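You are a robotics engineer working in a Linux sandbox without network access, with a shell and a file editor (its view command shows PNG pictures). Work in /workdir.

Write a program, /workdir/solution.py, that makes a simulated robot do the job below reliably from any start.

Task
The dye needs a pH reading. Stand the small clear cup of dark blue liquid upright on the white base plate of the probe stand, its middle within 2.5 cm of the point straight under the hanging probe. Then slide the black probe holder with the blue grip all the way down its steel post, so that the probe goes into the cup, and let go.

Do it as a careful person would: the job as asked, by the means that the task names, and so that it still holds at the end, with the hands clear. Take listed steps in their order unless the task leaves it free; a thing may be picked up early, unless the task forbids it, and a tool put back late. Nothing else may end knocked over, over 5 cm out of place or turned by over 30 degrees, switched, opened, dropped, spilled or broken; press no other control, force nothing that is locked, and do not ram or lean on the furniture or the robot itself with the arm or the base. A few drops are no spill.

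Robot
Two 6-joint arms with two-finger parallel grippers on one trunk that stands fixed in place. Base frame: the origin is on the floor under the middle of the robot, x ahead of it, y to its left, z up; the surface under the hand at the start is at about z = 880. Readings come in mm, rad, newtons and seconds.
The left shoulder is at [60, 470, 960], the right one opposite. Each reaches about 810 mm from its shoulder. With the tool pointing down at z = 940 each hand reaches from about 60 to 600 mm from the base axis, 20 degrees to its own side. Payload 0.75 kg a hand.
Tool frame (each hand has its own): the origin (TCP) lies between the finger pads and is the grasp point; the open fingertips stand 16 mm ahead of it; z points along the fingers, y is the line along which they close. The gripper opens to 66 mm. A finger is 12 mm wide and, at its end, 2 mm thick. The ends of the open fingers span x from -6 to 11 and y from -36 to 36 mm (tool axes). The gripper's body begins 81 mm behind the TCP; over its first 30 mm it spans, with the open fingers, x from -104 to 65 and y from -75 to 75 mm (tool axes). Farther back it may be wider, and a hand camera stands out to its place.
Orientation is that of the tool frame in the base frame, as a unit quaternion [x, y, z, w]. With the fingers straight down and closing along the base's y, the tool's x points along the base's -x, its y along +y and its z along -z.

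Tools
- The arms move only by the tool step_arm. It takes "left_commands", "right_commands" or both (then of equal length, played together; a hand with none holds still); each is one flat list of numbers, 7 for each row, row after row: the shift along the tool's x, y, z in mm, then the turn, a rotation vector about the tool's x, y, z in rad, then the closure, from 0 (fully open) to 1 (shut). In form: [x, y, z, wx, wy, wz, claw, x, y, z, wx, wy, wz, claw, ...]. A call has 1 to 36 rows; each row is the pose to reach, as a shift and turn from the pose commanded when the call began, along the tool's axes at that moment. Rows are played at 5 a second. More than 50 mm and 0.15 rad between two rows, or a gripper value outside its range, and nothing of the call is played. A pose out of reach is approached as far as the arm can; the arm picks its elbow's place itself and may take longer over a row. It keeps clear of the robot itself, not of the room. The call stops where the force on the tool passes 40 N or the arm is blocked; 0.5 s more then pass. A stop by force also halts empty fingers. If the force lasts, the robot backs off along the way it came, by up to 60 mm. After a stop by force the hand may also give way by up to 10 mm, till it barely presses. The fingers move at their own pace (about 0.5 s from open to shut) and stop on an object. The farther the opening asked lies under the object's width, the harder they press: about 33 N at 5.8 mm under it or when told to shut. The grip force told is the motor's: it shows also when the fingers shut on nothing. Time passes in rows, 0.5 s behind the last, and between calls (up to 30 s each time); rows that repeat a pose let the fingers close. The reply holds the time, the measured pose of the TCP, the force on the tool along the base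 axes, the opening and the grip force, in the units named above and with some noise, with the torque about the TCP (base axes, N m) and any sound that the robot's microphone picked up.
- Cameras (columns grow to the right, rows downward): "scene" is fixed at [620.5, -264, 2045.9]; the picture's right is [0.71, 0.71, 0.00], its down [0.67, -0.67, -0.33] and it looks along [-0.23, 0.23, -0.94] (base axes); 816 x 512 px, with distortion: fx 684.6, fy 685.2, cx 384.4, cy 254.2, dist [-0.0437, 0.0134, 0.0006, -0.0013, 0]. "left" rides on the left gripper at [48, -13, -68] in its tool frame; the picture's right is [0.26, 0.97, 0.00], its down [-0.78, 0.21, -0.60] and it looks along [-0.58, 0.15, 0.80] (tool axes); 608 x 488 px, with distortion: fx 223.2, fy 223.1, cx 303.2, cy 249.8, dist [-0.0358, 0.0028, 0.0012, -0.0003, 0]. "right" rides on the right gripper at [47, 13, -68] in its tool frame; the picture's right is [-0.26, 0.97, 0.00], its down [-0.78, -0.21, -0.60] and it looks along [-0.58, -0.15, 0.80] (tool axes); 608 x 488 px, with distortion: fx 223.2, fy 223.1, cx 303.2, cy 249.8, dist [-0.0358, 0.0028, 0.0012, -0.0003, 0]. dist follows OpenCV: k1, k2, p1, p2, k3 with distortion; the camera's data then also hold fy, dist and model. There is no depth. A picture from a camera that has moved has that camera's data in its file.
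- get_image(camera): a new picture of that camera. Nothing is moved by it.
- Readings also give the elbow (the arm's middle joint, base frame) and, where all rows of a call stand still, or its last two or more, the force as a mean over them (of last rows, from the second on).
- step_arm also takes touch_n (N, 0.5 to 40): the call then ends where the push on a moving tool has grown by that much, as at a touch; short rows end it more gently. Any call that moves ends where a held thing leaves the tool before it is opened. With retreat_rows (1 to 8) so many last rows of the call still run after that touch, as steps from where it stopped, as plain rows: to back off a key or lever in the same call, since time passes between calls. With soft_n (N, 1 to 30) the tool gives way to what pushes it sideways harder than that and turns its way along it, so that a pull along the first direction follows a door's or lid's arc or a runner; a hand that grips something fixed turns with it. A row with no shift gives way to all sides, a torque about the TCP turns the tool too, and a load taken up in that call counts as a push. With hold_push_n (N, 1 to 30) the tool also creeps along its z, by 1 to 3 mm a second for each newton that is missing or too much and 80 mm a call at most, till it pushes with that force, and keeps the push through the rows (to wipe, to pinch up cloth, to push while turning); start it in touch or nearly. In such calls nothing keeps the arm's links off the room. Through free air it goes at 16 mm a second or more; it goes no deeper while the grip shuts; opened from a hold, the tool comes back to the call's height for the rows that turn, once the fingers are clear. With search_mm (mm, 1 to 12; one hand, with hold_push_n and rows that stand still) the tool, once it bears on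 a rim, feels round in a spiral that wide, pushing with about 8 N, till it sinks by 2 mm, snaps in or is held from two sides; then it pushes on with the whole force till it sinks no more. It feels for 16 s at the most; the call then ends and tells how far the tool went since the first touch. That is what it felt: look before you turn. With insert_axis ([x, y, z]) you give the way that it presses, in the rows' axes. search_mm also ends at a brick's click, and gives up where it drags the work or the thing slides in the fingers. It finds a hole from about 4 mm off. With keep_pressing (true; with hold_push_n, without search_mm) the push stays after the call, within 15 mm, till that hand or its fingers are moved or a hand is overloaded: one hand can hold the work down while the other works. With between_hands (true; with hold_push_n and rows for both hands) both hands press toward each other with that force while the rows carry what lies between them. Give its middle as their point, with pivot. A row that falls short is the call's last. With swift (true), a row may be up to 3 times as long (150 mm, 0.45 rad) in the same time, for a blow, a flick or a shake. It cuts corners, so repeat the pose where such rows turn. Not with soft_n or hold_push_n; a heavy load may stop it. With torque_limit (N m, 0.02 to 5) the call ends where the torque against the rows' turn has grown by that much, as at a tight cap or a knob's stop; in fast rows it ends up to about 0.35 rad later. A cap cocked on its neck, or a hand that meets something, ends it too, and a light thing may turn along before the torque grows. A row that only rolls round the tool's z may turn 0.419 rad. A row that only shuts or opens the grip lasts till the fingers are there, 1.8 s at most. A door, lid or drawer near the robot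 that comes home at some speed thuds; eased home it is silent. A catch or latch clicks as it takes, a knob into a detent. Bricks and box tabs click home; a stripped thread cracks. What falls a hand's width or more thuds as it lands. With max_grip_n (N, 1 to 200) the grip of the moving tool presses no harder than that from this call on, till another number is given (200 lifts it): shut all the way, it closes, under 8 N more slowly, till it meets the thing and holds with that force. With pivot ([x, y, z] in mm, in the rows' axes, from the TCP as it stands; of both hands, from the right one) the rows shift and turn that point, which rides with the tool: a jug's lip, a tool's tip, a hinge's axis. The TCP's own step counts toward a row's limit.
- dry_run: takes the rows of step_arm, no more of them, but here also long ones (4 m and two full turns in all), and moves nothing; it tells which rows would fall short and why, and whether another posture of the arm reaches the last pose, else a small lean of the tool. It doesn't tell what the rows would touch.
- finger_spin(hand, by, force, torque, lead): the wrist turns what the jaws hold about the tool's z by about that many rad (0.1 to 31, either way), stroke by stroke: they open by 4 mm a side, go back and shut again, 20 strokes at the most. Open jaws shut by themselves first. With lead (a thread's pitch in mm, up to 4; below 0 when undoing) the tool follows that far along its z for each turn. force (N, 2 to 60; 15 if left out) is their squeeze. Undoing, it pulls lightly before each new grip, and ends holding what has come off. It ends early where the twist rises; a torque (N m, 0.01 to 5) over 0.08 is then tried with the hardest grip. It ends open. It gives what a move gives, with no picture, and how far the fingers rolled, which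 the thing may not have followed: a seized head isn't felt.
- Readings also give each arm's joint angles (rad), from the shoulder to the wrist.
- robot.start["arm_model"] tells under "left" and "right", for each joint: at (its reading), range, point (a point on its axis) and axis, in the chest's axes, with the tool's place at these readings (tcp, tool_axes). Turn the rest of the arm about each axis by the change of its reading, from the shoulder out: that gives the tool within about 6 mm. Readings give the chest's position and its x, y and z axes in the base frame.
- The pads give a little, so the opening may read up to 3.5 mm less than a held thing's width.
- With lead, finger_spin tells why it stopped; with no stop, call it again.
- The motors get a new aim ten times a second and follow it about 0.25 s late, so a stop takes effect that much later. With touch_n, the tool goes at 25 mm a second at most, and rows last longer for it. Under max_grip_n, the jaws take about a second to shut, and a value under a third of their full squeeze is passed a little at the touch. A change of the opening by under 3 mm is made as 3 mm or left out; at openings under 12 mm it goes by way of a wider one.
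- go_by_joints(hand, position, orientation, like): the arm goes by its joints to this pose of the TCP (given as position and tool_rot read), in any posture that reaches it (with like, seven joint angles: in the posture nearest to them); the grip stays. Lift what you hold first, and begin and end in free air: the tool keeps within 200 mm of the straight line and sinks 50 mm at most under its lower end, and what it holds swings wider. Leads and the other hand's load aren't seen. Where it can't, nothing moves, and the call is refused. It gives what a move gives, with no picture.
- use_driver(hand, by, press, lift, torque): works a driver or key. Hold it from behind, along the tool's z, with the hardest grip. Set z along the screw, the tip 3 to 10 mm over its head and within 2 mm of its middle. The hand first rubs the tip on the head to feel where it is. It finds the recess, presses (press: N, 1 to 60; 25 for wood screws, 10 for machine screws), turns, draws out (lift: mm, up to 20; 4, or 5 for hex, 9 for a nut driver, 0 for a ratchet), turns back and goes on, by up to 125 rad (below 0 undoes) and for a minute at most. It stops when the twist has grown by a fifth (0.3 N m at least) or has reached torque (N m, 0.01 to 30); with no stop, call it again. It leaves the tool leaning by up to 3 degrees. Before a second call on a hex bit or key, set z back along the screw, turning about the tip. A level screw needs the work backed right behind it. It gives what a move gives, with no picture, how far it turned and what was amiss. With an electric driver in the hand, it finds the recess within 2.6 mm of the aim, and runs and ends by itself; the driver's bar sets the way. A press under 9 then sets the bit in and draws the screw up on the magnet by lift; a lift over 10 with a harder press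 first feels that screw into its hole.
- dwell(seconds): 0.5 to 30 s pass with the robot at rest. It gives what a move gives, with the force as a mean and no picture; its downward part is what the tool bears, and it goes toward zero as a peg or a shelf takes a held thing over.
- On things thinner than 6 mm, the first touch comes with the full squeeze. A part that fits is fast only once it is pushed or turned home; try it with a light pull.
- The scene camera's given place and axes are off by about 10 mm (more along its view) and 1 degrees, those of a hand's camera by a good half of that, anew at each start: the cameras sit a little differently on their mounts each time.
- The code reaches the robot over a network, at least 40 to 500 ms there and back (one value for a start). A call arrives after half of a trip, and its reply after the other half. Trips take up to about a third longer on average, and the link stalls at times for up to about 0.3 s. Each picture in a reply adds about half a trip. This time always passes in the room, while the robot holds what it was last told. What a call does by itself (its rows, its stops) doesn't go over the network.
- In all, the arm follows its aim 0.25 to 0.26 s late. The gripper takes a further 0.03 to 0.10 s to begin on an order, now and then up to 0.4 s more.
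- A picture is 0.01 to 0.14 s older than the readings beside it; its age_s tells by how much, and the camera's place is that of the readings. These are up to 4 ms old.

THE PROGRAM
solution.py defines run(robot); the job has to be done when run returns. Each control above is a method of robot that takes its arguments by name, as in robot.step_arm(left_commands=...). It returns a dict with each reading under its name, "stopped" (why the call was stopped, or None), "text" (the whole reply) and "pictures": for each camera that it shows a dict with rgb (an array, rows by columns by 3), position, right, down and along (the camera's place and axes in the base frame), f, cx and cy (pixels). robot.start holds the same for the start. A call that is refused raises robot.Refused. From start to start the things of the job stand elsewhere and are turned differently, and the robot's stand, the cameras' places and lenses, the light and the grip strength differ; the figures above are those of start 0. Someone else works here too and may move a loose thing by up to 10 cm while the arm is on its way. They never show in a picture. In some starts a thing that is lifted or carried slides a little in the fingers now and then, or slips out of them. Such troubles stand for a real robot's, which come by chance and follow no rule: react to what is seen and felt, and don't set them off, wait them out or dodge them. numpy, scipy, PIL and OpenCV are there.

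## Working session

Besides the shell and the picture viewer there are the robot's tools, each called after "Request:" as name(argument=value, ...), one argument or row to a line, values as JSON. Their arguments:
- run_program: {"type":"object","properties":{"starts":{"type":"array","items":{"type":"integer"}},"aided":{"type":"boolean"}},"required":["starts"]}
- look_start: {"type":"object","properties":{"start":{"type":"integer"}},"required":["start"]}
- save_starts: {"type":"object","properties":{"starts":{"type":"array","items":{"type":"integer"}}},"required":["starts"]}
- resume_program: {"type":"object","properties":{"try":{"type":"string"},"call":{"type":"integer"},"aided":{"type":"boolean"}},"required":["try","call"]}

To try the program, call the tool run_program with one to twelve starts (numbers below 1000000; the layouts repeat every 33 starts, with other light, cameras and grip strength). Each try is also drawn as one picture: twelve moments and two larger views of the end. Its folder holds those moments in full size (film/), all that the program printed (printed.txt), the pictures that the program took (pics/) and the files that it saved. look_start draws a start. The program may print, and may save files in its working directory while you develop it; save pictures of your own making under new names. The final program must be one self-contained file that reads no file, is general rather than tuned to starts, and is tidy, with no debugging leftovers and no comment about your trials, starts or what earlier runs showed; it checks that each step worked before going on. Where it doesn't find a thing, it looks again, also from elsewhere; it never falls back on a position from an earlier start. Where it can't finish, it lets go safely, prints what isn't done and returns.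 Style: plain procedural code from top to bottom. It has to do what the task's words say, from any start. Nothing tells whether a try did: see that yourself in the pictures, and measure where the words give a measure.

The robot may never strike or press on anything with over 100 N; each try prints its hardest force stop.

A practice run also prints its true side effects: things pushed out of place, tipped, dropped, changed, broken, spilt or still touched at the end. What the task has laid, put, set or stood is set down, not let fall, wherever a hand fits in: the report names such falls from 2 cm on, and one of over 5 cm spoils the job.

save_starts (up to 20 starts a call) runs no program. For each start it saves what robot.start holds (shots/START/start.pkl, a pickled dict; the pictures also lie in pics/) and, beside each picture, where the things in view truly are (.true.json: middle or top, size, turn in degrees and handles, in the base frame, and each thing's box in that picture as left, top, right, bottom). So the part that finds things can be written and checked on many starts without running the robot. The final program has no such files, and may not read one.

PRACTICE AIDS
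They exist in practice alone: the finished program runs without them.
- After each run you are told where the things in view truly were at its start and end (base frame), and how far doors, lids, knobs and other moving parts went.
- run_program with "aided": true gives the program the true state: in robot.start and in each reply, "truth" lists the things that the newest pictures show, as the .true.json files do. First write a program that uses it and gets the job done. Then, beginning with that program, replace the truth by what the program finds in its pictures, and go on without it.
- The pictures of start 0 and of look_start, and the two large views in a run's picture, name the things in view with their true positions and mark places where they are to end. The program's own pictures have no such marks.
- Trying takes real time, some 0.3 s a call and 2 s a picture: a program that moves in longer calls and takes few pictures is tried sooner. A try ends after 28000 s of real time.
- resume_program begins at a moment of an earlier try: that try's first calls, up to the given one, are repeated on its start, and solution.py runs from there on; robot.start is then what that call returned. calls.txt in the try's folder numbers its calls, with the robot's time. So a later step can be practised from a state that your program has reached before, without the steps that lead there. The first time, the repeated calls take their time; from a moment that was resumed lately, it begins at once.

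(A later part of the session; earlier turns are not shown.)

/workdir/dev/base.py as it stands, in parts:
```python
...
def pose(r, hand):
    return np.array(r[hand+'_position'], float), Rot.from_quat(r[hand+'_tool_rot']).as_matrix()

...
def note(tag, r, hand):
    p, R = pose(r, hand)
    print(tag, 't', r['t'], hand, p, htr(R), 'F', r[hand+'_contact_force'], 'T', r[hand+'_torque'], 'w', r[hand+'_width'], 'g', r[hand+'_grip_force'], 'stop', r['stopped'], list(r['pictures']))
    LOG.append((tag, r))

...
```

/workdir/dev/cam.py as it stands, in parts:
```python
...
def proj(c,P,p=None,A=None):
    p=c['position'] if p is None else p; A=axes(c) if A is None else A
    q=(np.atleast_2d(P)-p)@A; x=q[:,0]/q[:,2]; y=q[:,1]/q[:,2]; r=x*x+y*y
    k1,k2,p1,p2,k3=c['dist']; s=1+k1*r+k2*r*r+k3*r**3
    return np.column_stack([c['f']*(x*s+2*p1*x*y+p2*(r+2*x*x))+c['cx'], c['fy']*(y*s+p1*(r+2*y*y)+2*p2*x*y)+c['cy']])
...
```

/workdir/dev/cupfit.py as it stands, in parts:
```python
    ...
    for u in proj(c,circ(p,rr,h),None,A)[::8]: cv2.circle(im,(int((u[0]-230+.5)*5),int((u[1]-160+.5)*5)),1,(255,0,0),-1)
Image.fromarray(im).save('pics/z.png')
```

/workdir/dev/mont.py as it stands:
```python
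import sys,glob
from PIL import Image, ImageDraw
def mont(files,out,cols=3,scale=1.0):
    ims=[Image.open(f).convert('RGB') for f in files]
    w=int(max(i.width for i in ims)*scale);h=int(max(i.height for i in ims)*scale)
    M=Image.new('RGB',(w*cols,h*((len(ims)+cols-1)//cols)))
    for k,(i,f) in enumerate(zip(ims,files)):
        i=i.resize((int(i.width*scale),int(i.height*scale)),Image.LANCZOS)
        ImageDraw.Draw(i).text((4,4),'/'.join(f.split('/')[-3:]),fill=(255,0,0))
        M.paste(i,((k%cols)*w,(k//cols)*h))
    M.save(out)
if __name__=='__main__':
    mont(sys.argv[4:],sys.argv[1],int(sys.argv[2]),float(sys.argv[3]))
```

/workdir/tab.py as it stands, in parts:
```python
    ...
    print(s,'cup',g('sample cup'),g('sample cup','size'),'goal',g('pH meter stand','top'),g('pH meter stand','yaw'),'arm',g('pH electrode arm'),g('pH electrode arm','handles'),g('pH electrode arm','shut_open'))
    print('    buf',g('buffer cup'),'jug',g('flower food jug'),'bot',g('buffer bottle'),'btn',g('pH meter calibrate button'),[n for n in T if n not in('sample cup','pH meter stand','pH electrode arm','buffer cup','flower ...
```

View /workdir/pics/m.png

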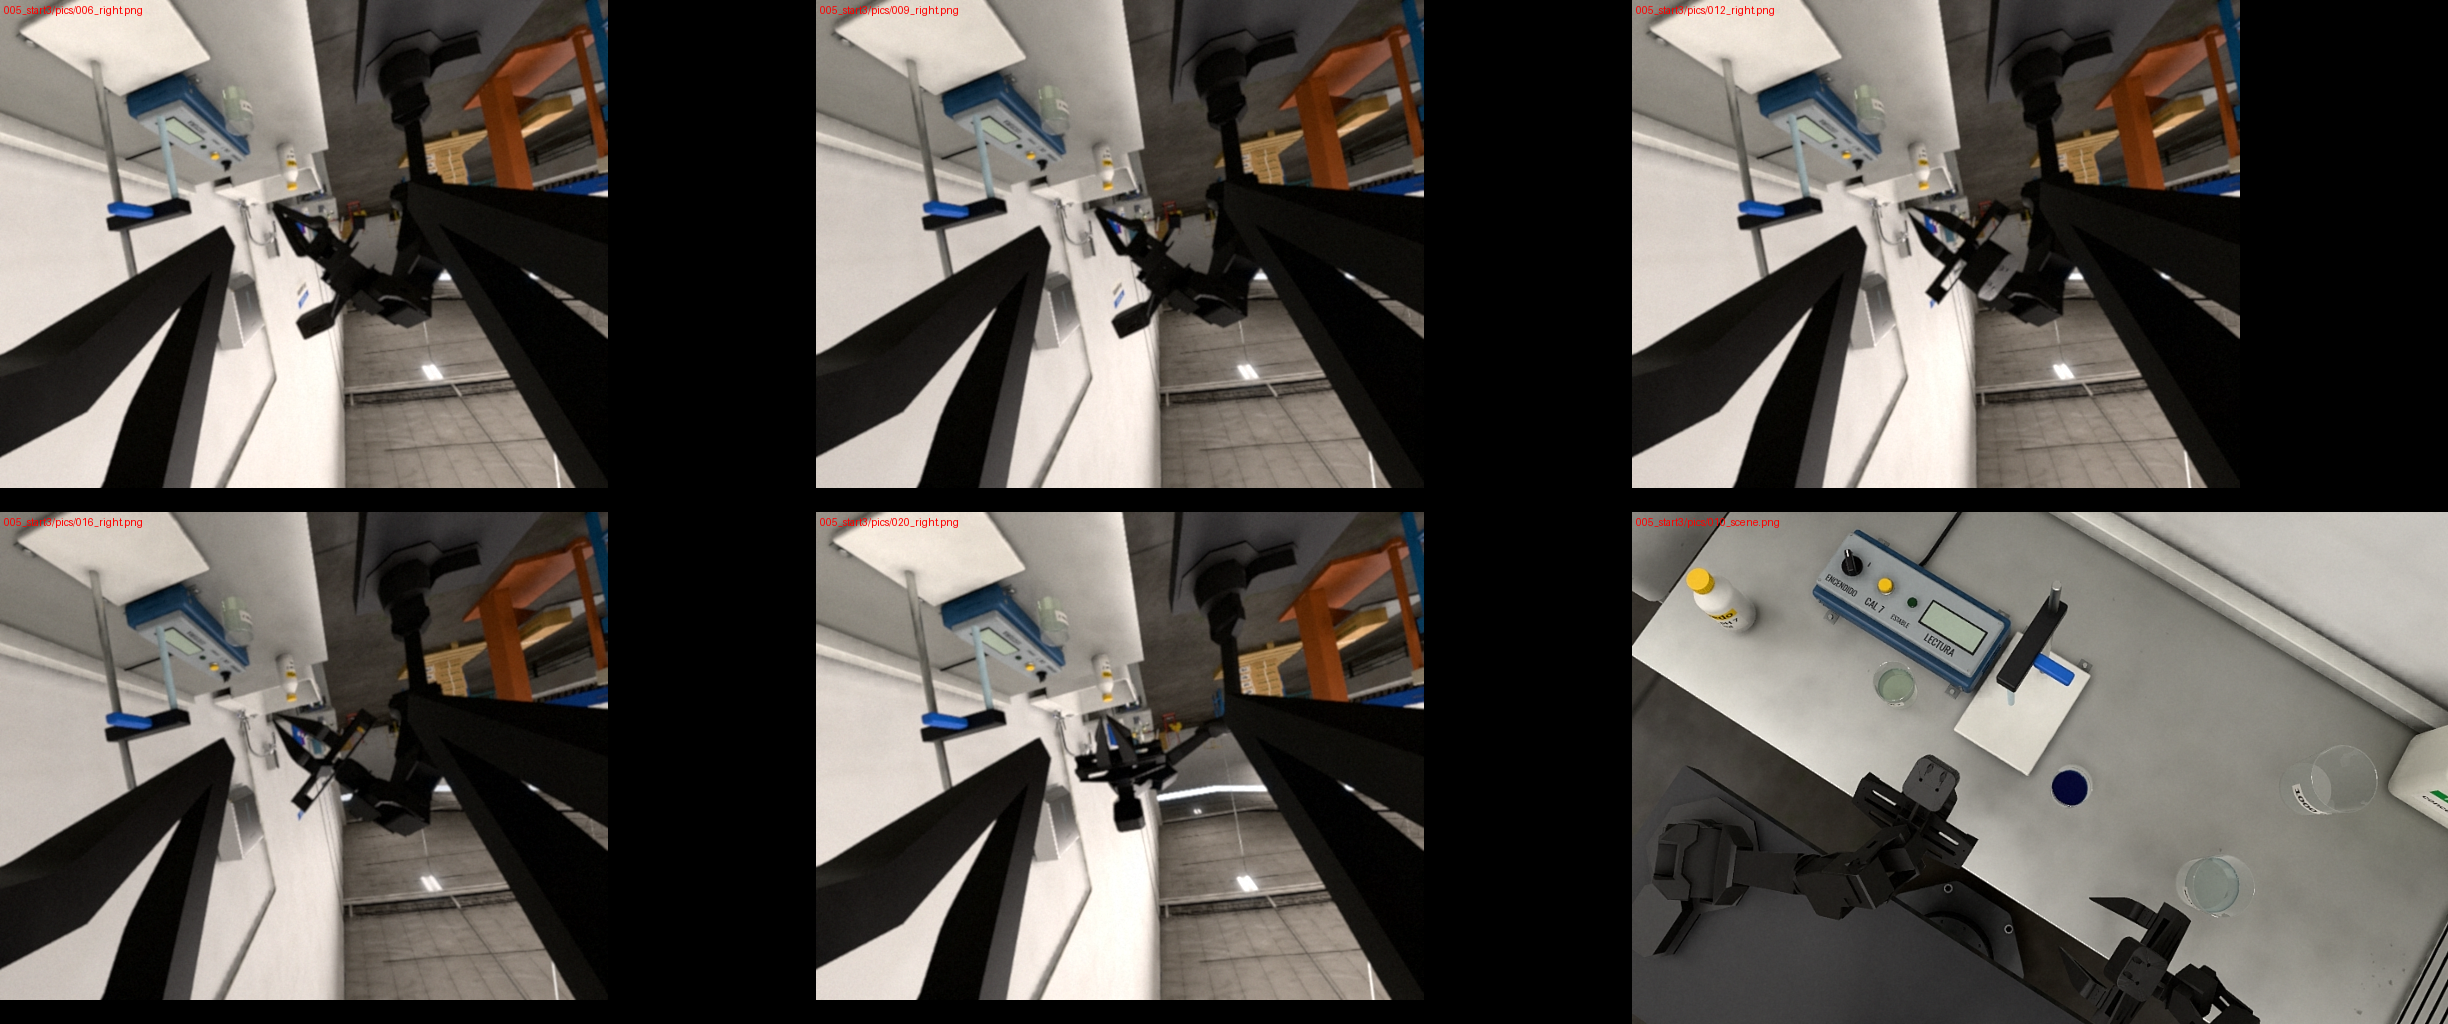

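```bash
cd /workdir; cat > dev/handshape.py <<'E'
import sys; sys.path.insert(0,'dev')
from cam import *
from base import pose
LOG=pickle.load(open('runs/005_start3/log.pkl','rb'))
out=[];last=None
for tag,r in LOG[:20]:
    if 'left_position' in r: last=r
    if 'right' in r['pictures']:
        c=r['pictures']['right']; p,R=pose(last,'left')
        k=3; a,z=np.meshgrid(np.arange(-130,130,1/k),np.arange(-220,40,1/k))
        n=len(out); P=np.stack([a,0*a,z] if n<2 else [0*a,a,z],-1).reshape(-1,3)@R.T+p
        uv=proj(c,P).reshape(*a.shape,2).astype(np.float32)
        im=cv2.remap(c['rgb'],uv[...,0],uv[...,1],cv2.INTER_CUBIC)
        im=((im/255.)**0.5*255).astype(np.uint8)
        for g in range(-120,130,20):
            cv2.line(im,((g+130)*k,0),((g+130)*k,im.shape[0]),(0,200,0) if g else (255,0,0),1); cv2.putText(im,str(g),((g+130)*k,12),0,.4,(255,0,0))
        for g in range(-200,40,20):
            cv2.line(im,(0,(g+220)*k),(im.shape[1],(g+220)*k),(0,200,0) if g else (255,0,0),1); cv2.putText(im,str(g),(0,(g+220)*k),0,.4,(255,0,0))
        out.append(im)
Image.fromarray(np.vstack([np.hstack(out[:2]),np.hstack(out[2:4])])).save('pics/z.png')
E
python3 dev/handshape.py
cat > dev/lag.py <<'E'
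import sys; sys.path.insert(0,'dev')
from cam import *
from base import pose
np.set_printoptions(suppress=True,linewidth=200,precision=3)
LOG=pickle.load(open(sys.argv[1],'rb'))
st=[r for t,r in LOG if t=='start'][0]
def fk(m,q):
    R=np.eye(3);t=np.zeros(3);pts=[];axs=[]
    for a,p,q0,qq in zip(m['axis'],m['point'],m['at'],q):
        a=np.array(a,float);p=np.array(p,float)
        pts.append(R@p+t);axs.append(R@a)
        Q=Rot.from_rotvec(a*(qq-q0)).as_matrix(); t=t+R@(p-Q@p); R=R@Q
    P=R@np.array(m['tcp'])+t; A=R@np.array(m['tool_axes']).T
    J=np.array([np.r_[np.cross(a,P-p),a] for a,p in zip(axs,pts)]).T
    return P+[0,0,960],A,J
m=st['arm_model']['left'];prev=None
for t,r in LOG:
    if t=='dwell': print('   dwell',np.array(r['left_position'])-p);continue
    if 'cmd' in r and r['cmd'][0]=='left':
        q=np.array(r['left_joint angles']);p,R=pose(r,'left');P,A,J=fk(m,q)
        cp,cR=r['cmd'][1]
        e=np.r_[cp-p,Rot.from_matrix(cR@R.T).as_rotvec()]
        dq=np.linalg.lstsq(J,e,rcond=None)[0]
        tau=J.T@np.r_[np.array(r['left_contact_force'])/1000,r['left_torque']]
        k=[0,1,3,4,5,6]
        if prev is not None: print('fk',(P-p).round(1),'e',e[:3].round(1),'mov',((q-prev)[k]*1000).round(),'lag',(dq[k]*1000).round(),'tau',tau[k].round(2))
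        prev=q
E
python3 dev/lag.py runs/005_start3/log.pkl
```

```text
fk [ 0.1 -0.1 -0.1] e [0.7 1.6 2.2] mov [  2.  10. -15.  -7.   7.  -5.] lag [-6. -6. -1. 11. -3.  1.] tau [-0.43 -1.47 -1.08 -0.58 -0.42  0.01]
fk [-0.3 -0.2  0.2] e [0.4 2.4 2.2] mov [    1.    14.   -26.    -2.    13. -1578.] lag [ -5. -18.  22.  10. -14.   9.] tau [ 0.22 -1.3  -1.27 -0.28 -0.86 -0.04]
fk [ 0.2  0.6 -0.1] e [-1.1  6.7  9. ] mov [   0.    5.   19.    0.  -11. 3145.] lag [ -7. -31.  18.  11.  -9.   8.] tau [ 2.35 -2.32 -4.27 -0.26 -4.6  -0.06]
fk [-0.1 -0.2 -0.5] e [1.8 0.8 3.1] mov [ -568.  -305.   588.  1574.  -448. -3384.] lag [ -7.  10. -21.   8.  14.  -1.] tau [ 3.39  1.27  5.17 -0.74  4.13  0.06]
fk [-0.1 -0.2  0.2] e [ 1.4 -0.5  2.5] mov [  432.     7.  -162. -1197.    47.  1401.] lag [ -4.   6. -15.   7.   3.   1.] tau [-1.46  2.75  6.52  0.34  4.71 -0.06]
fk [-0.2 -0.1  0.2] e [ 2.8 -0.7  4.7] mov [-110.  342.   50.  237. -442. -296.] lag [ -8.  -4.  -0.  18. -20.  -8.] tau [ 0.12  2.06  6.27  0.16  4.66 -0.01]
fk [-0.5 -0.3 -0.2] e [0.2 2.6 5.7] mov [ -8.   4.   0.  19. -17. -21.] lag [ -6. -16.  13.  10. -13.  -7.] tau [ 0.75 -2.26 -2.89  0.03 -1.39 -0.03]
   dwell [ 0.1  0.1 -0.5]
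fk [-0.4 -0.5  0.4] e [-3.9  4.  18.1] mov [  0.   1.  19. -12.   1.   8.] lag [ -1. -39.  16.   6.  -7.   2.] tau [-0.15 -1.47 -5.85 -0.11 -4.28  0.03]
fk [ 0.3 -0.2  0.8] e [-4.6  2.4 24. ] mov [ 29. -22.  79. -49. -36.  91.] lag [  3. -47.  17.  -2. -17.  14.] tau [-0.02 -0.01 -5.75 -0.14 -4.27  0.05]
fk [0.  0.2 0.8] e [-4.1  2.8 22.2] mov [  58. -102.  206.  -66. -211.  -22.] lag [  2. -43.  14.  -1. -16.   3.] tau [ 0.48  0.19 -5.25 -0.04 -3.4   0.11]
fk [ 0.2  0.4 -0.2] e [-0.5 -2.9  4.7] mov [  12.   25. -127.   11.  178.   78.] lag [ -0.   4. -20.  18.   8.  -4.] tau [-0.76  1.86  6.01  0.02  3.79 -0.11]
fk [ 0.1 -0.1 -0. ] e [2.5 0.4 5. ] mov [  -2.   73. -102.  -16.   29.   21.] lag [-5. -2. -9.  3. -2.  7.] tau [-0.65  2.1   6.37  0.31  4.12  0.07]
   dwell [ 0.5 -0.1  0.5]
fk [-0.1 -0.1 -1. ] e [-1.4 -2.8  5.2] mov [  32.  128. -249.   26.  185.   10.] lag [  1.   3. -19.  11.   5.   2.] tau [-1.32  2.59  6.4  -0.11  4.98 -0.07]
fk [-0.6 -0.4 -0.5] e [-4.1  2.6 28.3] mov [   9.   -7.  110.  -30. -118.   55.] lag [  3. -49.  11.  -0. -10.   7.] tau [ 0.57 -0.65 -6.38 -0.18 -5.16  0.01]
fk [-0.1  0.1  0.1] e [-1.1  4.8 26.4] mov [ -2. -14.  17.   6. -16. -56.] lag [ -7. -46.   6.  17.  -5.  -9.] tau [ 1.05 -0.71 -6.32 -0.19 -4.97 -0.02]
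fk [-0.3 -0.1 -0.5] e [2.1 0.4 5.5] mov [  -9.   14. -115.   26.   94.  -28.] lag [ -7.  -1. -13.  13.   1.  -6.] tau [-0.29  2.94  6.79  0.23  5.01 -0.03]
fk [-0.1  0.1  0.5] e [-1.   4.8 26.7] mov [ -19.  -11.  150.   31. -143.  -37.] lag [ -7. -51.  17.  15. -16.  -7.] tau [ 1.39 -1.04 -6.39 -0.01 -4.73 -0.01]
   dwell [-0.3  0.9 -0.4]
fk [-0.   0.1 -0.2] e [-0.8  3.6 24.6] mov [ -28. -110.  321. -143. -291.  171.] lag [ -6. -47.  14.  13. -16.  -4.] tau [ 1.17  0.73 -4.99 -0.05 -3.18  0.05]
fk [ 0.6  0.3 -0.2] e [1.6 0.2 9.6] mov [  -9.   -3.  -89.  103.  162. -124.] lag [ -6. -10.  -9.  18.  -1. -11.] tau [ 0.39  2.17  4.91  0.26  2.62 -0.05]
fk [0.1 0.  0. ] e [ 0.3 -2.9  4.7] mov [  0.   5. -52.  16.  59.  -8.] lag [ -2.   3. -18.  20.   4.  -9.] tau [-1.45  1.98  6.33 -0.14  3.96 -0.09]
fk [0.5 0.1 0.4] e [ 0.2  2.  10.5] mov [-42.   3.  52.  29. -94. -89.] lag [ -6. -21.   9.  15. -12.  -7.] tau [ 0.77 -1.72 -3.92 -0.02 -2.1  -0.01]
fk [ 0.3 -0.5 -0.3] e [ 1.8 -1.   3.3] mov [ -76.    6.    7.  107. -100.   57.] lag [ -6.  -1.  -2.  27. -14. -11.] tau [ 0.57 -0.44  2.89 -0.03  2.22 -0.13]
   dwell [ 0.5 -0.2 -0.3]
fk [ 0.4  0.2 -0.4] e [-0.4 -2.8  4.1] mov [   1.   40. -105.  -21.  154. -150.] lag [  0.   1. -11.  15.   0. -17.] tau [-0.53  1.21  5.81  0.1   3.8   0.07]
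fk [-0.3 -0.2  0.2] e [ 0.8  0.3 13. ] mov [  2.   1. -19.   0.  45.  18.] lag [ -4. -14. -10.  13.   1.  -1.] tau [ 0.23  3.14  5.58  0.11  3.09 -0.05]
fk [0.1 0.5 0. ] e [ 1.9 -1.   5.1] mov [ -40.   72. -105.   38.   13. -112.] lag [ -5.   2. -15.  17.   2. -12.] tau [-0.1   2.13  6.31 -0.05  4.19 -0.03]
fk [ 0.1  0.  -0.6] e [-1.2 -2.1  5. ] mov [   2.   63. -141.  -24.  157.   19.] lag [  1.  -0. -14.   9.   8.   1.] tau [-0.88  2.93  6.94  0.    5.08  0.05]
fk [ 0.  -0.1 -0.4] e [-2.7  1.9 27.4] mov [   1.  -12.  122.   24. -173.   19.] lag [ -2. -52.  22.  15. -21.  -3.] tau [-0.05 -0.34 -5.85 -0.19 -4.45 -0.12]
   dwell [-0.5 -0.2 -0.2]
fk [ 0.2  0.3 -0.3] e [-5.   0.5 25.3] mov [  0. -39.  56.   6.  -9. -21.] lag [  1. -45.   8.  16.   0.  -7.] tau [-0.41  0.1  -5.47 -0.21 -4.47 -0.07]
fk [-0.1 -0.6 -0.2] e [-1.4  2.8 24.7] mov [  2. -36.  54.  40.  -7.  -5.] lag [ -4. -44.  10.  11.  -8.  -0.] tau [ 0.88 -0.06 -5.82  0.16 -4.2  -0.04]
fk [-0.5 -0.4 -0.3] e [-0.7 -2.3  5.3] mov [  98.  120. -255. -241.  126.  312.] lag [ 2. -2. -8.  4. -3.  3.] tau [-1.5   2.81  6.97  0.15  5.15  0.03]
fk [-0.2 -0.1 -0.4] e [-0.5  0.9  3.8] mov [ -28.    0.    0.  129.  -33. -190.] lag [ -4. -13.  16.  15. -14.  -3.] tau [ 0.75 -3.51 -4.02  0.01 -2.1  -0.01]
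fk [ 0.3 -0.3  0. ] e [ 1.7 -0.4  5.2] mov [ -7.  38. -68.  24.  36. -68.] lag [ -5.  -0. -12.  17.  -0. -11.] tau [ 0.3   3.6   7.27  0.13  5.3  -0.02]
   dwell [ 0.4 -0.2  0.3]
fk [ 0.2 -0.   0.3] e [-3.8  1.  28.1] mov [  28.  -75.  213.  -55. -144.  114.] lag [  1. -50.  15.  12. -12.  -0.] tau [ 0.92 -0.11 -5.9   0.08 -4.5   0.05]
fk [ 0.1 -0.   0.3] e [-4.1  2.3 25. ] mov [  52. -157.  227. -212. -173.  221.] lag [  2. -47.  17.  -2. -17.   8.] tau [ 1.09  0.55 -5.02 -0.08 -3.28  0.06]
fk [-0.1 -0.1  0.4] e [ 1.3 -0.6  4.3] mov [ -15.   28. -180.  187.  256. -202.] lag [ -5.   3. -18.  19.  10.  -4.] tau [ 0.35  2.68  6.82  0.28  4.44 -0.05]
fk [0.3 0.  0.2] e [-4.1  1.2 24.9] mov [  1. -16.  96.  11. -49. -21.] lag [  1. -46.  13.   9. -16.  -8.] tau [ 0.02 -1.17 -6.44 -0.27 -4.29 -0.02]
fk [-0.4 -0.5  0.8] e [-2.5  1.2 13.2] mov [  25.    0.   46. -192.  -59.  330.] lag [  1. -26.   9.   2.  -7.   7.] tau [ 0.76 -2.02 -4.96 -0.19 -2.81  0.06]
   dwell [ 0.   0.2 -0.5]
fk [-0.7 -0.5 -0.5] e [-4.7  1.8 22.8] mov [  14.  -34.   64.  117.   37. -306.] lag [  1. -46.  12.  17.  -5.  -8.] tau [ 0.22  0.18 -5.47 -0.34 -4.13 -0.05]
fk [0.1 0.4 0.4] e [-2.7  1.1 19.1] mov [ -2.  -4.  11.  14. -58.  72.] lag [ -1. -38.  14.  13. -17.   1.] tau [ 0.21 -0.28 -5.04 -0.26 -3.23 -0.03]
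fk [ 0.  -0.  -0.2] e [ 0.1 -2.9  5.5] mov [  14.   11. -108.  -30.  101.   56.] lag [  1.   4. -21.   9.   8.  -3.] tau [-0.91  1.59  5.96  0.22  3.89  0.01]
fk [ 0.  -0.2  0.3] e [-1.9 -0.4  1. ] mov [ 33.   5.  17. -66.  14. 125.] lag [ 1. -4.  3. 10. -1. -0.] tau [ 0.34 -2.76 -2.73 -0.1  -1.27  0.04]
fk [-0.   0.1 -0.4] e [ 2.6 -0.1  4.6] mov [ -31.   96. -136.  141.  -12. -131.] lag [ -8.  -3.  -4.  20. -10. -15.] tau [-0.24  2.19  6.42  0.15  4.24 -0.04]
   dwell [ 0.3 -0.1  0.3]
fk [-0.1 -0.2 -0. ] e [-2.1 -0.6  3. ] mov [  7.   3.  -5. -52.  -3. -26.] lag [ 2. -9.  9.  3. -9.  1.] tau [ 0.17 -3.25 -3.89 -0.07 -1.83  0.1 ]
fk [-0.3 -0.2 -0.2] e [-1.5 -1.8  5.7] mov [  1.   0.   0.  14.  19. -24.] lag [  2.  -3. -11.  10.   5.  -3.] tau [-1.25  2.63  6.55 -0.04  4.25 -0.08]
fk [-0.3 -0.4  0.7] e [-3.7  1.6 26. ] mov [ 35.   2.  26. -58.  12. 176.] lag [  1. -47.  11.   9.  -8.   4.] tau [ 0.82 -0.57 -6.27 -0.15 -4.72  0.04]
fk [-0.4 -0.3 -0.1] e [2.5 0.4 7.1] mov [-22.  -3. -39.   5.  61.  16.] lag [ -6.  -5. -10.   9.  -0.   6.] tau [-0.45  2.57  6.31  0.36  4.18 -0.03]
fk [-0.   0.1  0.3] e [-0.1  3.  26.5] mov [ -16.  -11.   98.   33. -141. -166.] lag [ -7. -46.   9.  17. -12. -11.] tau [ 1.34  0.   -5.62 -0.08 -4.15 -0.02]
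   dwell [-0.1  0.3  0.2]
fk [0.3 0.3 0.2] e [-4.   2.4 25.6] mov [ 10. -31.  47. -22.  -2.  35.] lag [  1. -48.  11.  11.  -2.  -0.] tau [ 0.54 -0.43 -5.87 -0.12 -4.37  0.06]
fk [ 0.5  0.2 -0. ] e [-0.9 -2.5  6.4] mov [   2.   36. -172.   45.  136.  -68.] lag [ -2.  -3. -12.  23.  -1. -12.] tau [-1.11  2.18  6.05 -0.01  4.24 -0.04]
fk [-0.2 -0.  -0.3] e [1.9 0.9 4.7] mov [ -12.  156. -278.   14.  236.  106.] lag [ -7.  -2. -10.  13.   3.   1.] tau [-0.75  3.33  7.11  0.1   5.87 -0.05]
fk [ 0.3  0.2 -0.1] e [ 0.3  3.6 27.8] mov [  -4.  -93.  290.  -28. -316.  -80.] lag [ -8. -50.  15.  16. -16. -11.] tau [ 1.81 -0.28 -6.    0.07 -4.65  0.01]
fk [-0.1 -0.3 -0.1] e [-2.3  0.2 30.6] mov [ 13.  -5.   9. -58.  33.  91.] lag [ -0. -48.   3.  11. -10.   3.] tau [-0.16  3.96  1.57  0.12 -0.19 -0.02]
   dwell [ 0.  -0.2  0.6]
fk [0.4 0.3 0.2] e [ 1.2  0.3 22.1] mov [-27.  -4.   3.  27. -66. -42.] lag [ -7. -32.   2.  20. -20. -13.] tau [ 0.23  2.19  1.72  0.1   0.79 -0.04]
fk [ 0.  -0.2  0.4] e [-0.8  3.4 25.7] mov [ -3. -68. 120.  -4. -37.  52.] lag [ -4. -46.  10.   8.  -7.   1.] tau [ 1.22 -0.87 -6.2  -0.02 -4.18  0.05]
fk [0.5 0.3 0.4] e [-1.1  2.8 27. ] mov [  -2.   -3.    2.   32.   11. -111.] lag [ -5. -46.   4.  19.  -3.  -9.] tau [ 1.33  1.79 -2.47  0.07 -2.57 -0.05]
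fk [-0.1 -0.1  0.5] e [-0.6  3.5 25.6] mov [ -2. -16.  32.  -4. -39.  14.] lag [ -3. -49.  17.  -0. -17.  10.] tau [ 1.62 -0.54 -6.1   0.07 -4.15  0.04]
```

View /workdir/pics/z.png

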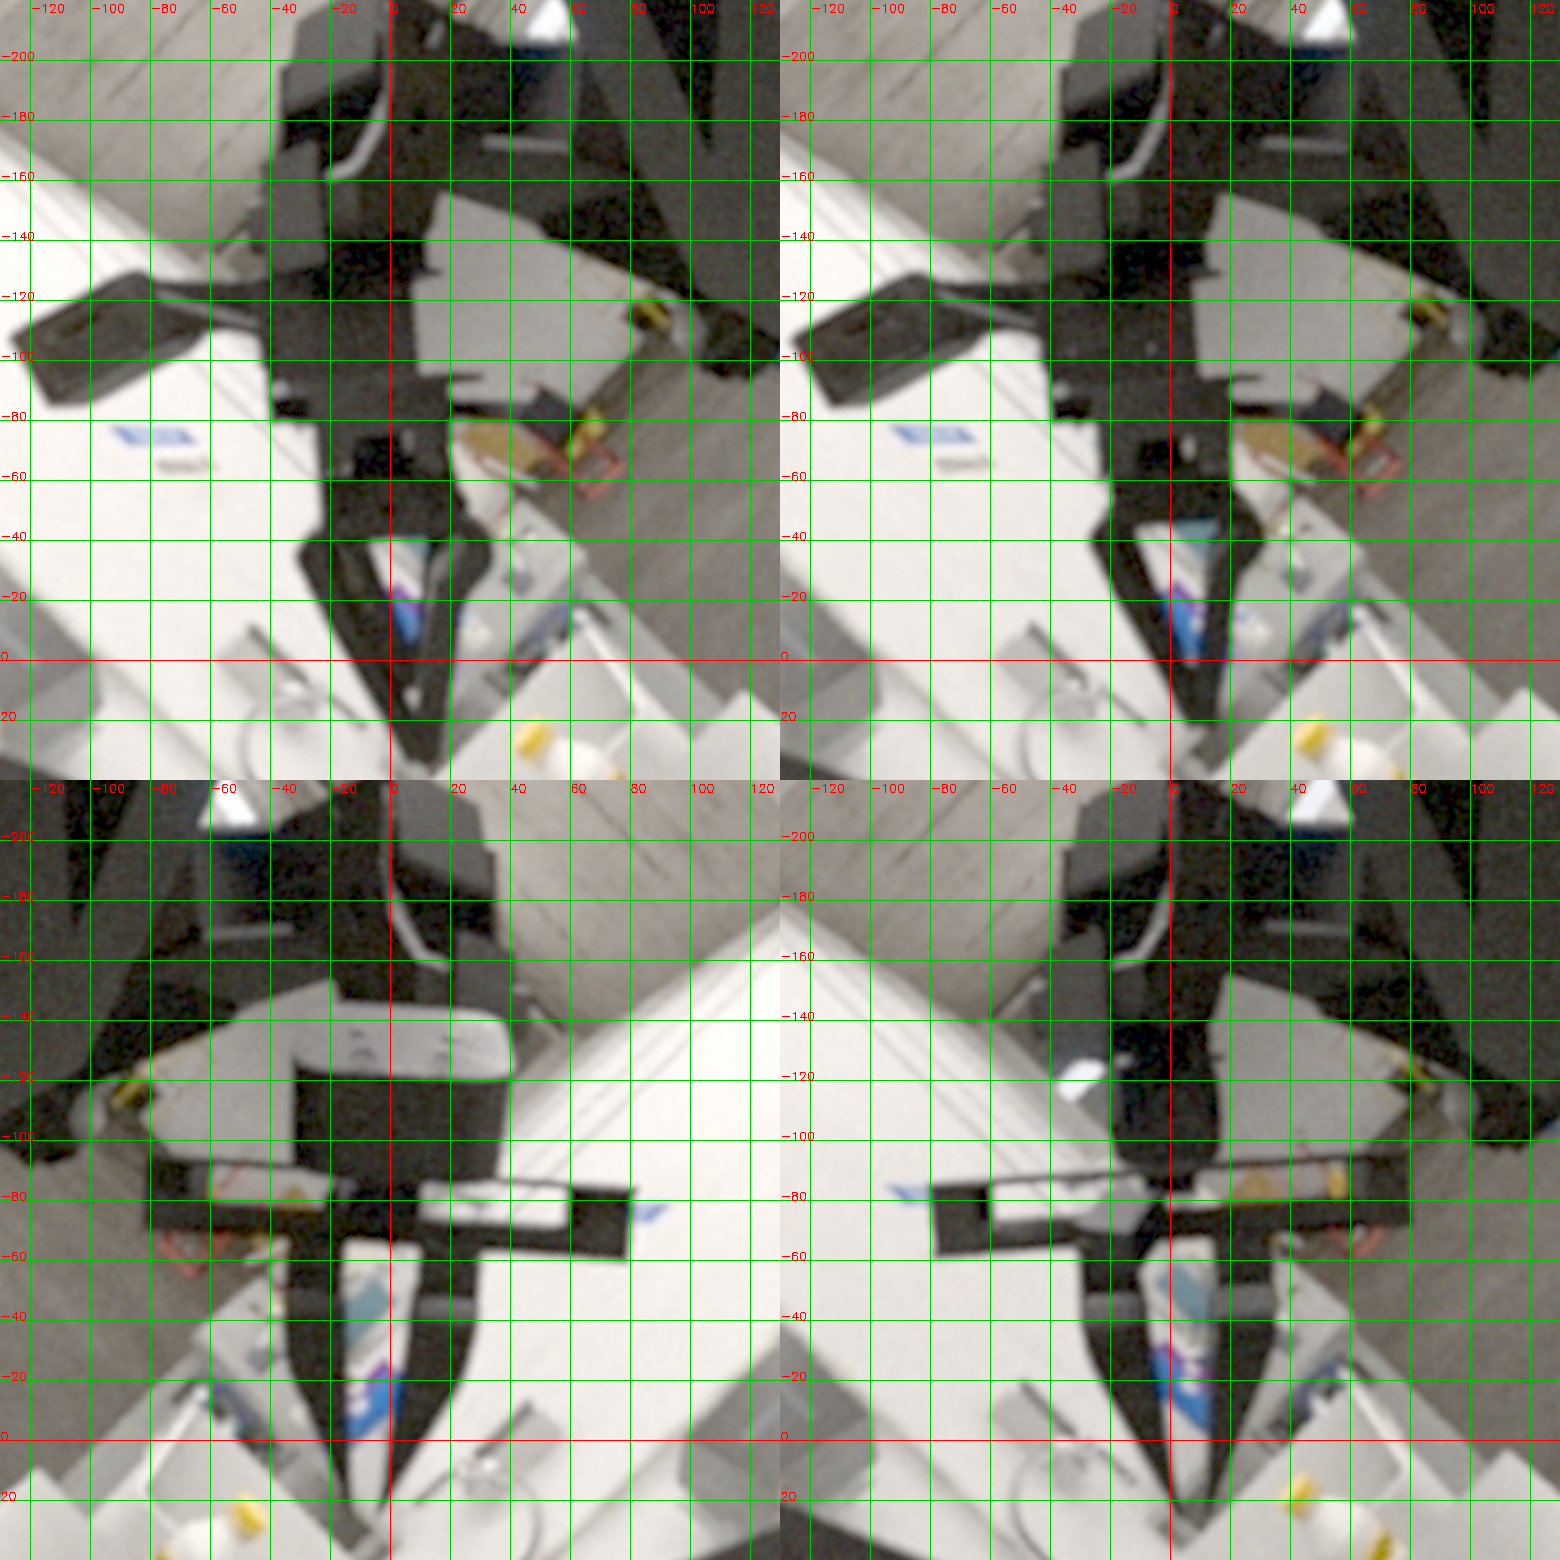

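```bash
cd /workdir; cat > dev/motion.py <<'E'
import pickle
import numpy as np
import cv2
from scipy.spatial.transform import Rotation

UP = np.array([0.0, 0.0, 1.0])
OPENING = 66.0
SLACK = np.array([0.004, 0.021, 0.0, 0.013, 0.007, 0.010, 0.007])
LOG = []

def turn(vector):
    return Rotation.from_rotvec(vector).as_matrix()

def turn_of(matrix):
    return Rotation.from_matrix(matrix).as_rotvec()

def level(heading):
    a = np.radians(heading)
    return np.array([np.cos(a), np.sin(a), 0.0])

def attitude(heading, tilt, roll=0.0, lean=0.0):
    ahead, left = level(heading), level(heading + 90)
    down = np.column_stack([-ahead, left, -UP])
    return turn(ahead * np.radians(lean)) @ turn(-left * np.radians(tilt)) @ down @ turn(UP * np.radians(roll))

def htr(R):
    z = R[:,2]
    t = np.degrees(np.arccos(-z[2])); h = np.degrees(np.arctan2(z[1], z[0]))
    d = attitude(h, t).T @ R
    return np.round([h, t, np.degrees(np.arctan2(d[1,0], d[0,0]))], 1)

def make_arm(robot, side):
    return {'robot': robot, 'side': side, 'model': robot.start['arm_model'][side], 'reading': robot.start,
            'slack': np.zeros(7), 'claw': 0.0}

def pose(arm):
    r, side = arm['reading'], arm['side']
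    return np.array(r[side + '_position'], float), Rotation.from_quat(r[side + '_tool_rot']).as_matrix()

def joints(arm):
    return np.array(arm['reading'][arm['side'] + '_joint angles'], float)

def kinematics(arm, angles):
    model, start = arm['model'], arm['robot'].start
    rot, shift = np.array(start['chest axes'], float).T, np.array(start['chest position'], float)
    points, axes = [], []
    for axis, point, change in zip(np.array(model['axis']), np.array(model['point']), angles - model['at']):
        points.append(rot @ point + shift)
        axes.append(rot @ axis)
        step = turn(axis * change)
        shift = shift + rot @ (point - step @ point)
        rot = rot @ step
    tcp = rot @ model['tcp'] + shift
    jacobian = np.vstack([np.cross(axes, tcp - points).T, 200 * np.array(axes).T])
    return tcp, rot @ Rotation.from_matrix(np.array(model['tool_axes']).T).as_matrix(), jacobian

def solve_joints(arm, angles, position, rotation):
    low, high = np.array(arm['model']['range']).T
    for _ in range(60):
        p, r, jacobian = kinematics(arm, angles)
        error = np.r_[position - p, 200 * turn_of(rotation @ r.T)]
        if np.linalg.norm(error) < 0.05:
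            break
        step = np.linalg.solve(jacobian.T @ jacobian + 100 * np.eye(7), jacobian.T @ error)
        angles = np.clip(angles + step / max(1, np.abs(step).max() / 0.3), low, high)
    return angles, np.linalg.norm(error)

def note(arm, tag):
    r = arm['reading']; hand = arm['side']; p, R = pose(arm)
    print(tag, 't', r['t'], hand, p, htr(R), 'F', r[hand+'_contact_force'], 'T', r[hand+'_torque'], 'w', r[hand+'_width'], 'g', r[hand+'_grip_force'], 'stop', r['stopped'])

def glide(arm, position, rotation, stride=30.0, **limits):
    p0, r0 = pose(arm)
    angles = joints(arm)
    shift, spin = position - p0, turn_of(rotation @ r0.T)
    count = int(np.ceil(max(np.linalg.norm(shift) / stride, np.linalg.norm(spin) / 0.09, 1)))
    model_p, model_r, _ = kinematics(arm, angles)
    aim_p, aim_r, _ = kinematics(arm, angles + SLACK * arm['slack'])
    slack, rows = arm['slack'], []
    for k in range(1, min(count, 36) + 1):
        before = angles
        angles, _ = solve_joints(arm, angles, model_p + shift * k / count, turn(spin * k / count) @ model_r)
        slack = np.where(np.abs(angles - before) > 0.001, np.sign(angles - before), slack)
        p, r, _ = kinematics(arm, angles + SLACK * slack)
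        rows.append(np.r_[aim_r.T @ (p - aim_p), turn_of(aim_r.T @ r), arm['claw']])
    fine, last = [], np.r_[np.zeros(6), arm['claw']]
    for row in rows:
        parts = int(max(np.linalg.norm(row[:3] - last[:3]) / 48, np.linalg.norm(row[3:6] - last[3:6]) / 0.14)) + 1
        fine += list(np.linspace(last, row, parts + 1)[1:])
        last = row
    arm['reading'] = arm['robot'].step_arm(**{arm['side'] + '_commands': np.ravel(fine[:36]).tolist()}, **limits)
    arm['slack'] = np.clip(slack + (angles - joints(arm)) / np.maximum(SLACK, 1e-6), -1, 1)
    LOG.append(('glide', arm['reading']))
    return arm['reading']['stopped']

def move(arm, position, rotation, stride=30.0, within=1.5, tries=5):
    errs = []
    for _ in range(tries):
        stopped = glide(arm, position, rotation, stride)
        p, r = pose(arm)
        errs.append(((p - position).round(1).tolist(), round(float(np.degrees(np.linalg.norm(turn_of(rotation @ r.T)))), 1)))
        if stopped or np.linalg.norm(p - position) < within and np.linalg.norm(turn_of(rotation @ r.T)) < 0.012 * within:
            break
    note(arm, 'move'); print('     ', errs)
    return stopped

def set_fingers(arm, width, **limits):
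    arm['claw'] = 1 - width / OPENING
    arm['reading'] = arm['robot'].step_arm(**{arm['side'] + '_commands': [0, 0, 0, 0, 0, 0, arm['claw']] * 4}, **limits)
    note(arm, 'fingers')

def pic(arm, cam=None, tag='pic'):
    r = arm['robot'].get_image(camera=cam or arm['side']); r['last'] = arm['reading']; LOG.append((tag, r))
    for t in r.get('truth', []):
        if t['name'] == 'sample cup': print('   cup', t['centre'], 'yaw', t['yaw'], 'tilt', t['tilt'], t['foot_top_z'])
        if t['name'] == 'pH electrode arm' and t['now']: print('   holder', t['now'])
    return r['pictures'][cam or arm['side']]

def dump(robot):
    LOG.append(('start', robot.start))
    pickle.dump(LOG, open('log.pkl', 'wb'))
E
cat > dev/e3.py <<'E'
def run(robot):
    T = {t['name']: t for t in robot.start['truth']}
    cup = np.array(T['sample cup']['centre']); goal = np.array(T['pH meter stand']['top'])
    L = make_arm(robot, 'left'); Rt = make_arm(robot, 'right')
    h = np.degrees(np.arctan2(cup[1] - 470, cup[0] - 60)) + 10
    TILT = 50; LEAN = 3
    R = attitude(h, TILT, 0, LEAN)
    grasp = np.array([cup[0], cup[1], 965 - 17]) - 33.5 * level(h + 90)
    move(L, np.array([330, 250, 1150.]), attitude(h, 30), within=10)
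    move(L, grasp - 60 * level(h) + 70 * UP, R); pic(L)
    set_fingers(L, 32)
    move(L, grasp + 50 * UP, R); pic(L)
    move(L, grasp, R, 10); pic(L); pic(L, 'scene')
    set_fingers(L, 0); pic(L)
    move(L, grasp + 30 * UP, R, 8); pic(L); pic(L, 'scene')
    h2 = -15
    R2 = attitude(h2, TILT, 0, LEAN)
    put = goal + (85 - 17) * UP - 33.5 * level(h2 + 90)
    move(L, put + 18 * UP + [-30, -80, 0], R2, 12); pic(L)
    move(Rt, np.array([400, -200, 1150.]), attitude(50, 40), within=10)
    move(Rt, goal + [-40, -240, 160], attitude(60, 50), within=10)
    move(L, put + 18 * UP, R2, 12); pic(L); pic(Rt)
    for dz in (10, 5, 0, -4):
        move(L, put + dz * UP, R2, 4, tries=1); pic(L)
    pic(Rt)
    set_fingers(L, 24); pic(L)
    move(L, put + 40 * UP - 20 * level(h2), R2, 8); pic(L); pic(Rt)
    move(L, put + 50 * UP - 100 * level(h2), R2, 20); pic(L); pic(L, 'scene')
    dump(robot)
E
cat dev/motion.py dev/e3.py > solution.py
```

```text
(no output)
```

Request:
run_program(
  starts=[3],
  aided=true,
)

```text
start 3: the program ran to its end; ended at 78 s after 62 calls; force stops 0; side effects: sample cup tipped; spilled 109 ml or g; something was spilt; picture: runs/006_start3/film.png
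truly, at the start (base frame, mm): sample cup middle [513.0, -34.0, 923.0], turned 71.0 degrees; pH meter stand top [566.0, 120.0, 892.0], turned -90.0 degrees; pH electrode arm middle [614.0, 115.0, 1174.0], slid to 0.0 (shut 0.0, open 122.0); buffer bottle cap middle [466.0, 660.0, 1043.0], turned -90.0 degrees; buffer bottle middle [466.0, 660.0, 964.0], turned -90.0 degrees; flower food jug middle [496.0, -320.0, 950.0], turned -90.0 degrees; buffer cup middle [504.0, 320.0, 923.0], turned -90.0 degrees; pH meter power switch middle [642.0, 501.0, 963.0], turned to 0.0 degrees (shut 0.0, open 90.0); pH meter calibrate button middle [642.0, 429.0, 959.0], slid to -0.0 (shut 0.0, open 4.0)
truly, at the end (base frame, mm): sample cup middle [578.0, 124.0, 926.0], turned 93.0 degrees; pH meter stand top [566.0, 120.0, 892.0], turned -90.0 degrees; pH electrode arm middle [614.0, 115.0, 1174.0], slid to 0.0 (shut 0.0, open 122.0); buffer cup middle [504.0, 320.0, 923.0], turned -90.0 degrees; flower food jug middle [496.0, -320.0, 950.0], turned -90.0 degrees; pH meter calibrate button middle [642.0, 429.0, 959.0], slid to -0.0 (shut 0.0, open 4.0); measuring jug middle [746.0, -400.0, 955.0], turned -90.0 degrees; pH meter power switch middle [642.0, 501.0, 963.0], turned to 0.0 degrees (shut 0.0, open 90.0)
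truly, parts that move: pH electrode arm slides from 0 (shut) to 122 (open) mm: 0 at the start, 0 to 0 on the way, 0 at the end; pH meter power switch turns from 0 (shut) to 90 (open) degrees: 0 at the start, 0 to 0 on the way, 0 at the end; pH meter calibrate button slides from 0 (shut) to 4 (open) mm: -0 at the start, -0 to -0 on the way, -0 at the end
), ([1.4, 3.0, -1.1], 0.8)]
   cup [556.0, 54.0, 948.0] yaw 88.0 tilt 25 [895.0, 1002.0]
move t 47.5 right [ 402.5 -197.2 1144.5] [49.8 39.3 -0.2] F [-9.2, -7.7, -6.9] T [-0.32, 0.28, 0.04] w 66.1 g 0.1 stop None
      [([2.5, 2.8, -5.5], 0.7)]
move t 49.6 right [ 527.8 -118.  1043.5] [60.3 49.3  0.2] F [-13.7, -8.4, -1.9] T [-0.23, 0.33, 0.27] w 66.1 g 0.0 stop None
      [([1.8, 2.0, -8.5], 0.8)]
move t 53.0 left [556.7  87.3 977. ] [-12.7  50.1   3.8] F [16.7, -18.9, -2.9] T [0.15, 0.29, 0.27] w 4.5 g 32.7 stop None
      [([-0.8, -1.0, -3.3], 0.7), ([-0.6, -0.3, -1.0], 0.2)]
   cup [585.0, 130.0, 948.0] yaw 87.0 tilt 25 [894.0, 1002.0]
   cup [585.0, 130.0, 948.0] yaw 87.0 tilt 25 [894.0, 1002.0]
move t 55.5 left [556.9  88.3 972.7] [-12.8  50.5   3.4] F [4.4, -5.8, 6.3] T [0.17, 0.3, 0.27] w 4.5 g 32.9 stop None
      [([-0.4, 0.7, 2.7], 0.6)]
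   cup [585.0, 131.0, 944.0] yaw 87.0 tilt 26 [890.0, 999.0]
move t 57.3 left [557.5  88.1 972.1] [-12.9  51.    3.8] F [-8.1, 7.4, 5.5] T [-0.02, 0.15, 0.08] w 4.5 g 32.4 stop None
      [([0.2, 0.5, 7.1], 1.0)]
   cup [587.0, 131.0, 945.0] yaw 87.0 tilt 27 [891.0, 998.0]
move t 59.6 left [557.1  85.7 970.5] [-12.9  51.1   4.1] F [-12.3, 9.6, 8.7] T [0.37, 0.06, 0.04] w 4.3 g 32.5 stop None
      [([-0.2, -1.9, 10.5], 1.2)]
   cup [587.0, 129.0, 945.0] yaw 86.0 tilt 27 [890.0, 1000.0]
move t 62.0 left [557.3  81.7 966.8] [-14.2  51.6   3.4] F [0.3, -6.8, 20.8] T [0.84, 0.18, 0.4] w 4.7 g 32.9 stop None
      [([-0.0, -5.9, 10.8], 2.1)]
   cup [589.0, 125.0, 945.0] yaw 84.0 tilt 30 [887.0, 1003.0]
   cup [589.0, 125.0, 945.0] yaw 84.0 tilt 30 [887.0, 1003.0]
fingers t 65.0 left [556.2  87.5 935.4] [-12.7  48.3   3.4] F [3.6, -4.5, 4.7] T [0.08, 0.11, 0.19] w 23.8 g 0.1 stop None
   cup [577.0, 129.0, 941.0] yaw 82.0 tilt 61 [885.0, 997.0]
move t 72.8 left [536.9  93.5 996. ] [-12.3  49.3   4. ] F [15.0, -17.6, -1.9] T [-0.16, -0.19, -0.26] w 23.8 g 0.0 stop None
      [([-2.0, -1.1, 1.3], 0.9), ([0.3, -2.8, 5.4], 1.3), ([-1.3, -0.9, 1.2], 0.5), ([0.5, -3.1, 0.4], 0.5), ([-1.1, 0.7, -4.0], 0.7)]
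   cup [581.0, 128.0, 941.0] yaw 88.0 tilt 60 [884.0, 998.0]
   cup [581.0, 128.0, 941.0] yaw 88.0 tilt 60 [884.0, 998.0]
move t 76.7 left [ 460.1  113.1 1008.8] [-12.7  50.2   4.1] F [1.5, -2.4, 6.2] T [0.24, 0.04, 0.24] w 23.8 g 0.0 stop None
      [([1.0, 1.7, 1.9], 0.8), ([-0.6, -0.4, -1.2], 0.4)]
   cup [578.0, 124.0, 926.0] yaw 93.0 tilt 88 [881.0, 971.0]
   cup [578.0, 124.0, 926.0] yaw 93.0 tilt 88 [881.0, 971.0]
```

```bash
cd /workdir; head -32 runs/006_start3/printed.txt; python3 dev/mont.py pics/m.png 3 1 $(ls runs/006_start3/pics/*left.png | sed -n 2,8p) $(ls runs/006_start3/pics/*right.png | sed -n 2,3p)
```

```text
move t 2.8 left [ 331.9  249.3 1141.7] [-37.   28.8   1.4] F [0.6, 1.3, 6.3] T [0.14, 0.28, 0.05] w 66.1 g 0.0 stop None
      [([1.9, -0.7, -8.3], 1.4)]
move t 9.2 left [ 445.   -23.4 1018.4] [-35.6  50.5   3.7] F [10.8, -15.1, -1.6] T [-0.26, -0.03, -0.12] w 66.1 g 0.1 stop None
      [([-0.3, -0.0, -13.1], 1.1), ([0.2, -0.3, -12.6], 1.5), ([0.6, -0.7, 1.5], 0.4), ([-0.1, -0.0, 0.4], 0.4)]
   cup [513.0, -34.0, 923.0] yaw 71.0 tilt 0 [880.0, 965.0]
fingers t 11.8 left [ 443.9  -22.7 1018.1] [-35.4  50.2   3.9] F [4.8, -5.3, -5.0] T [-0.21, -0.21, -0.2] w 32.0 g 0.0 stop None
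move t 16.6 left [492.3 -60.5 998.5] [-35.7  50.2   4.6] F [13.1, -22.0, 0.4] T [0.33, 0.13, 0.15] w 32.0 g 0.0 stop None
      [([1.7, 0.3, 2.6], 0.3), ([2.4, -1.4, -2.4], 0.2), ([0.4, 2.0, -1.5], 0.7), ([-0.1, -0.1, 0.5], 0.8)]
   cup [513.0, -34.0, 923.0] yaw 71.0 tilt 0 [880.0, 965.0]
move t 24.6 left [492.5 -62.  959. ] [-35.9  51.2   3.9] F [8.4, -16.6, 29.9] T [1.67, 0.61, 0.26] w 32.2 g 0.6 stop None
      [([0.2, -3.2, 14.0], 1.7), ([0.6, -2.8, 13.0], 2.6), ([1.4, -1.3, 12.7], 1.2), ([0.3, -1.8, 11.4], 1.2), ([0.1, -1.6, 11.0], 1.2)]
   cup [512.0, -31.0, 924.0] yaw 71.0 tilt 4 [879.0, 970.0]
   cup [512.0, -31.0, 924.0] yaw 71.0 tilt 4 [879.0, 970.0]
fingers t 27.6 left [492.3 -61.3 958.9] [-35.9  51.    2.7] F [-0.5, -3.4, 27.0] T [1.06, 0.52, -0.03] w 13.7 g 32.5 stop None
   cup [514.0, -23.0, 926.0] yaw 86.0 tilt 8 [879.0, 973.0]
move t 35.2 left [490.8 -63.2 975.6] [-36.3  49.9   2.9] F [0.2, 0.2, -9.5] T [0.06, -0.02, 0.0] w 4.5 g 33.0 stop None
      [([-1.3, 3.8, -19.2], 2.8), ([1.2, 1.0, -13.1], 1.2), ([1.7, 0.3, -10.6], 1.0), ([-1.1, 0.5, -14.5], 1.6), ([-1.6, -2.8, -2.4], 0.8)]
   cup [530.0, -32.0, 943.0] yaw 63.0 tilt 24 [889.0, 998.0]
   cup [530.0, -32.0, 944.0] yaw 63.0 tilt 24 [889.0, 998.0]
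move t 43.3 left [528.7  10.6 976.9] [-11.6  49.6   4.2] F [3.7, -3.7, 4.1] T [-0.34, 0.01, -0.15] w 4.5 g 33.0 stop None
      [([-0.3, 2.9, 1.6], 0.9), ([0.6, -1.5, 5.6], 0.8), ([-1.6, 2.4, -3.1], 1.0), ([1.9, -0.8, 2.6], 0.6), ([1.4, 3.0, -1.1], 0.8)]
   cup [556.0, 54.0, 948.0] yaw 88.0 tilt 25 [895.0, 1002.0]
move t 47.5 right [ 402.5 -197.2 1144.5] [49.8 39.3 -0.2] F [-9.2, -7.7, -6.9] T [-0.32, 0.28, 0.04] w 66.1 g 0.1 stop None
      [([2.5, 2.8, -5.5], 0.7)]
move t 49.6 right [ 527.8 -118.  1043.5] [60.3 49.3  0.2] F [-13.7, -8.4, -1.9] T [-0.23, 0.33, 0.27] w 66.1 g 0.0 stop None
      [([1.8, 2.0, -8.5], 0.8)]
move t 53.0 left [556.7  87.3 977. ] [-12.7  50.1   3.8] F [16.7, -18.9, -2.9] T [0.15, 0.29, 0.27] w 4.5 g 32.7 stop None
      [([-0.8, -1.0, -3.3], 0.7), ([-0.6, -0.3, -1.0], 0.2)]
   cup [585.0, 130.0, 948.0] yaw 87.0 tilt 25 [894.0, 1002.0]
   cup [585.0, 130.0, 948.0] yaw 87.0 tilt 25 [894.0, 1002.0]
move t 55.5 left [556.9  88.3 972.7] [-12.8  50.5   3.4] F [4.4, -5.8, 6.3] T [0.17, 0.3, 0.27] w 4.5 g 32.9 stop None
      [([-0.4, 0.7, 2.7], 0.6)]
```

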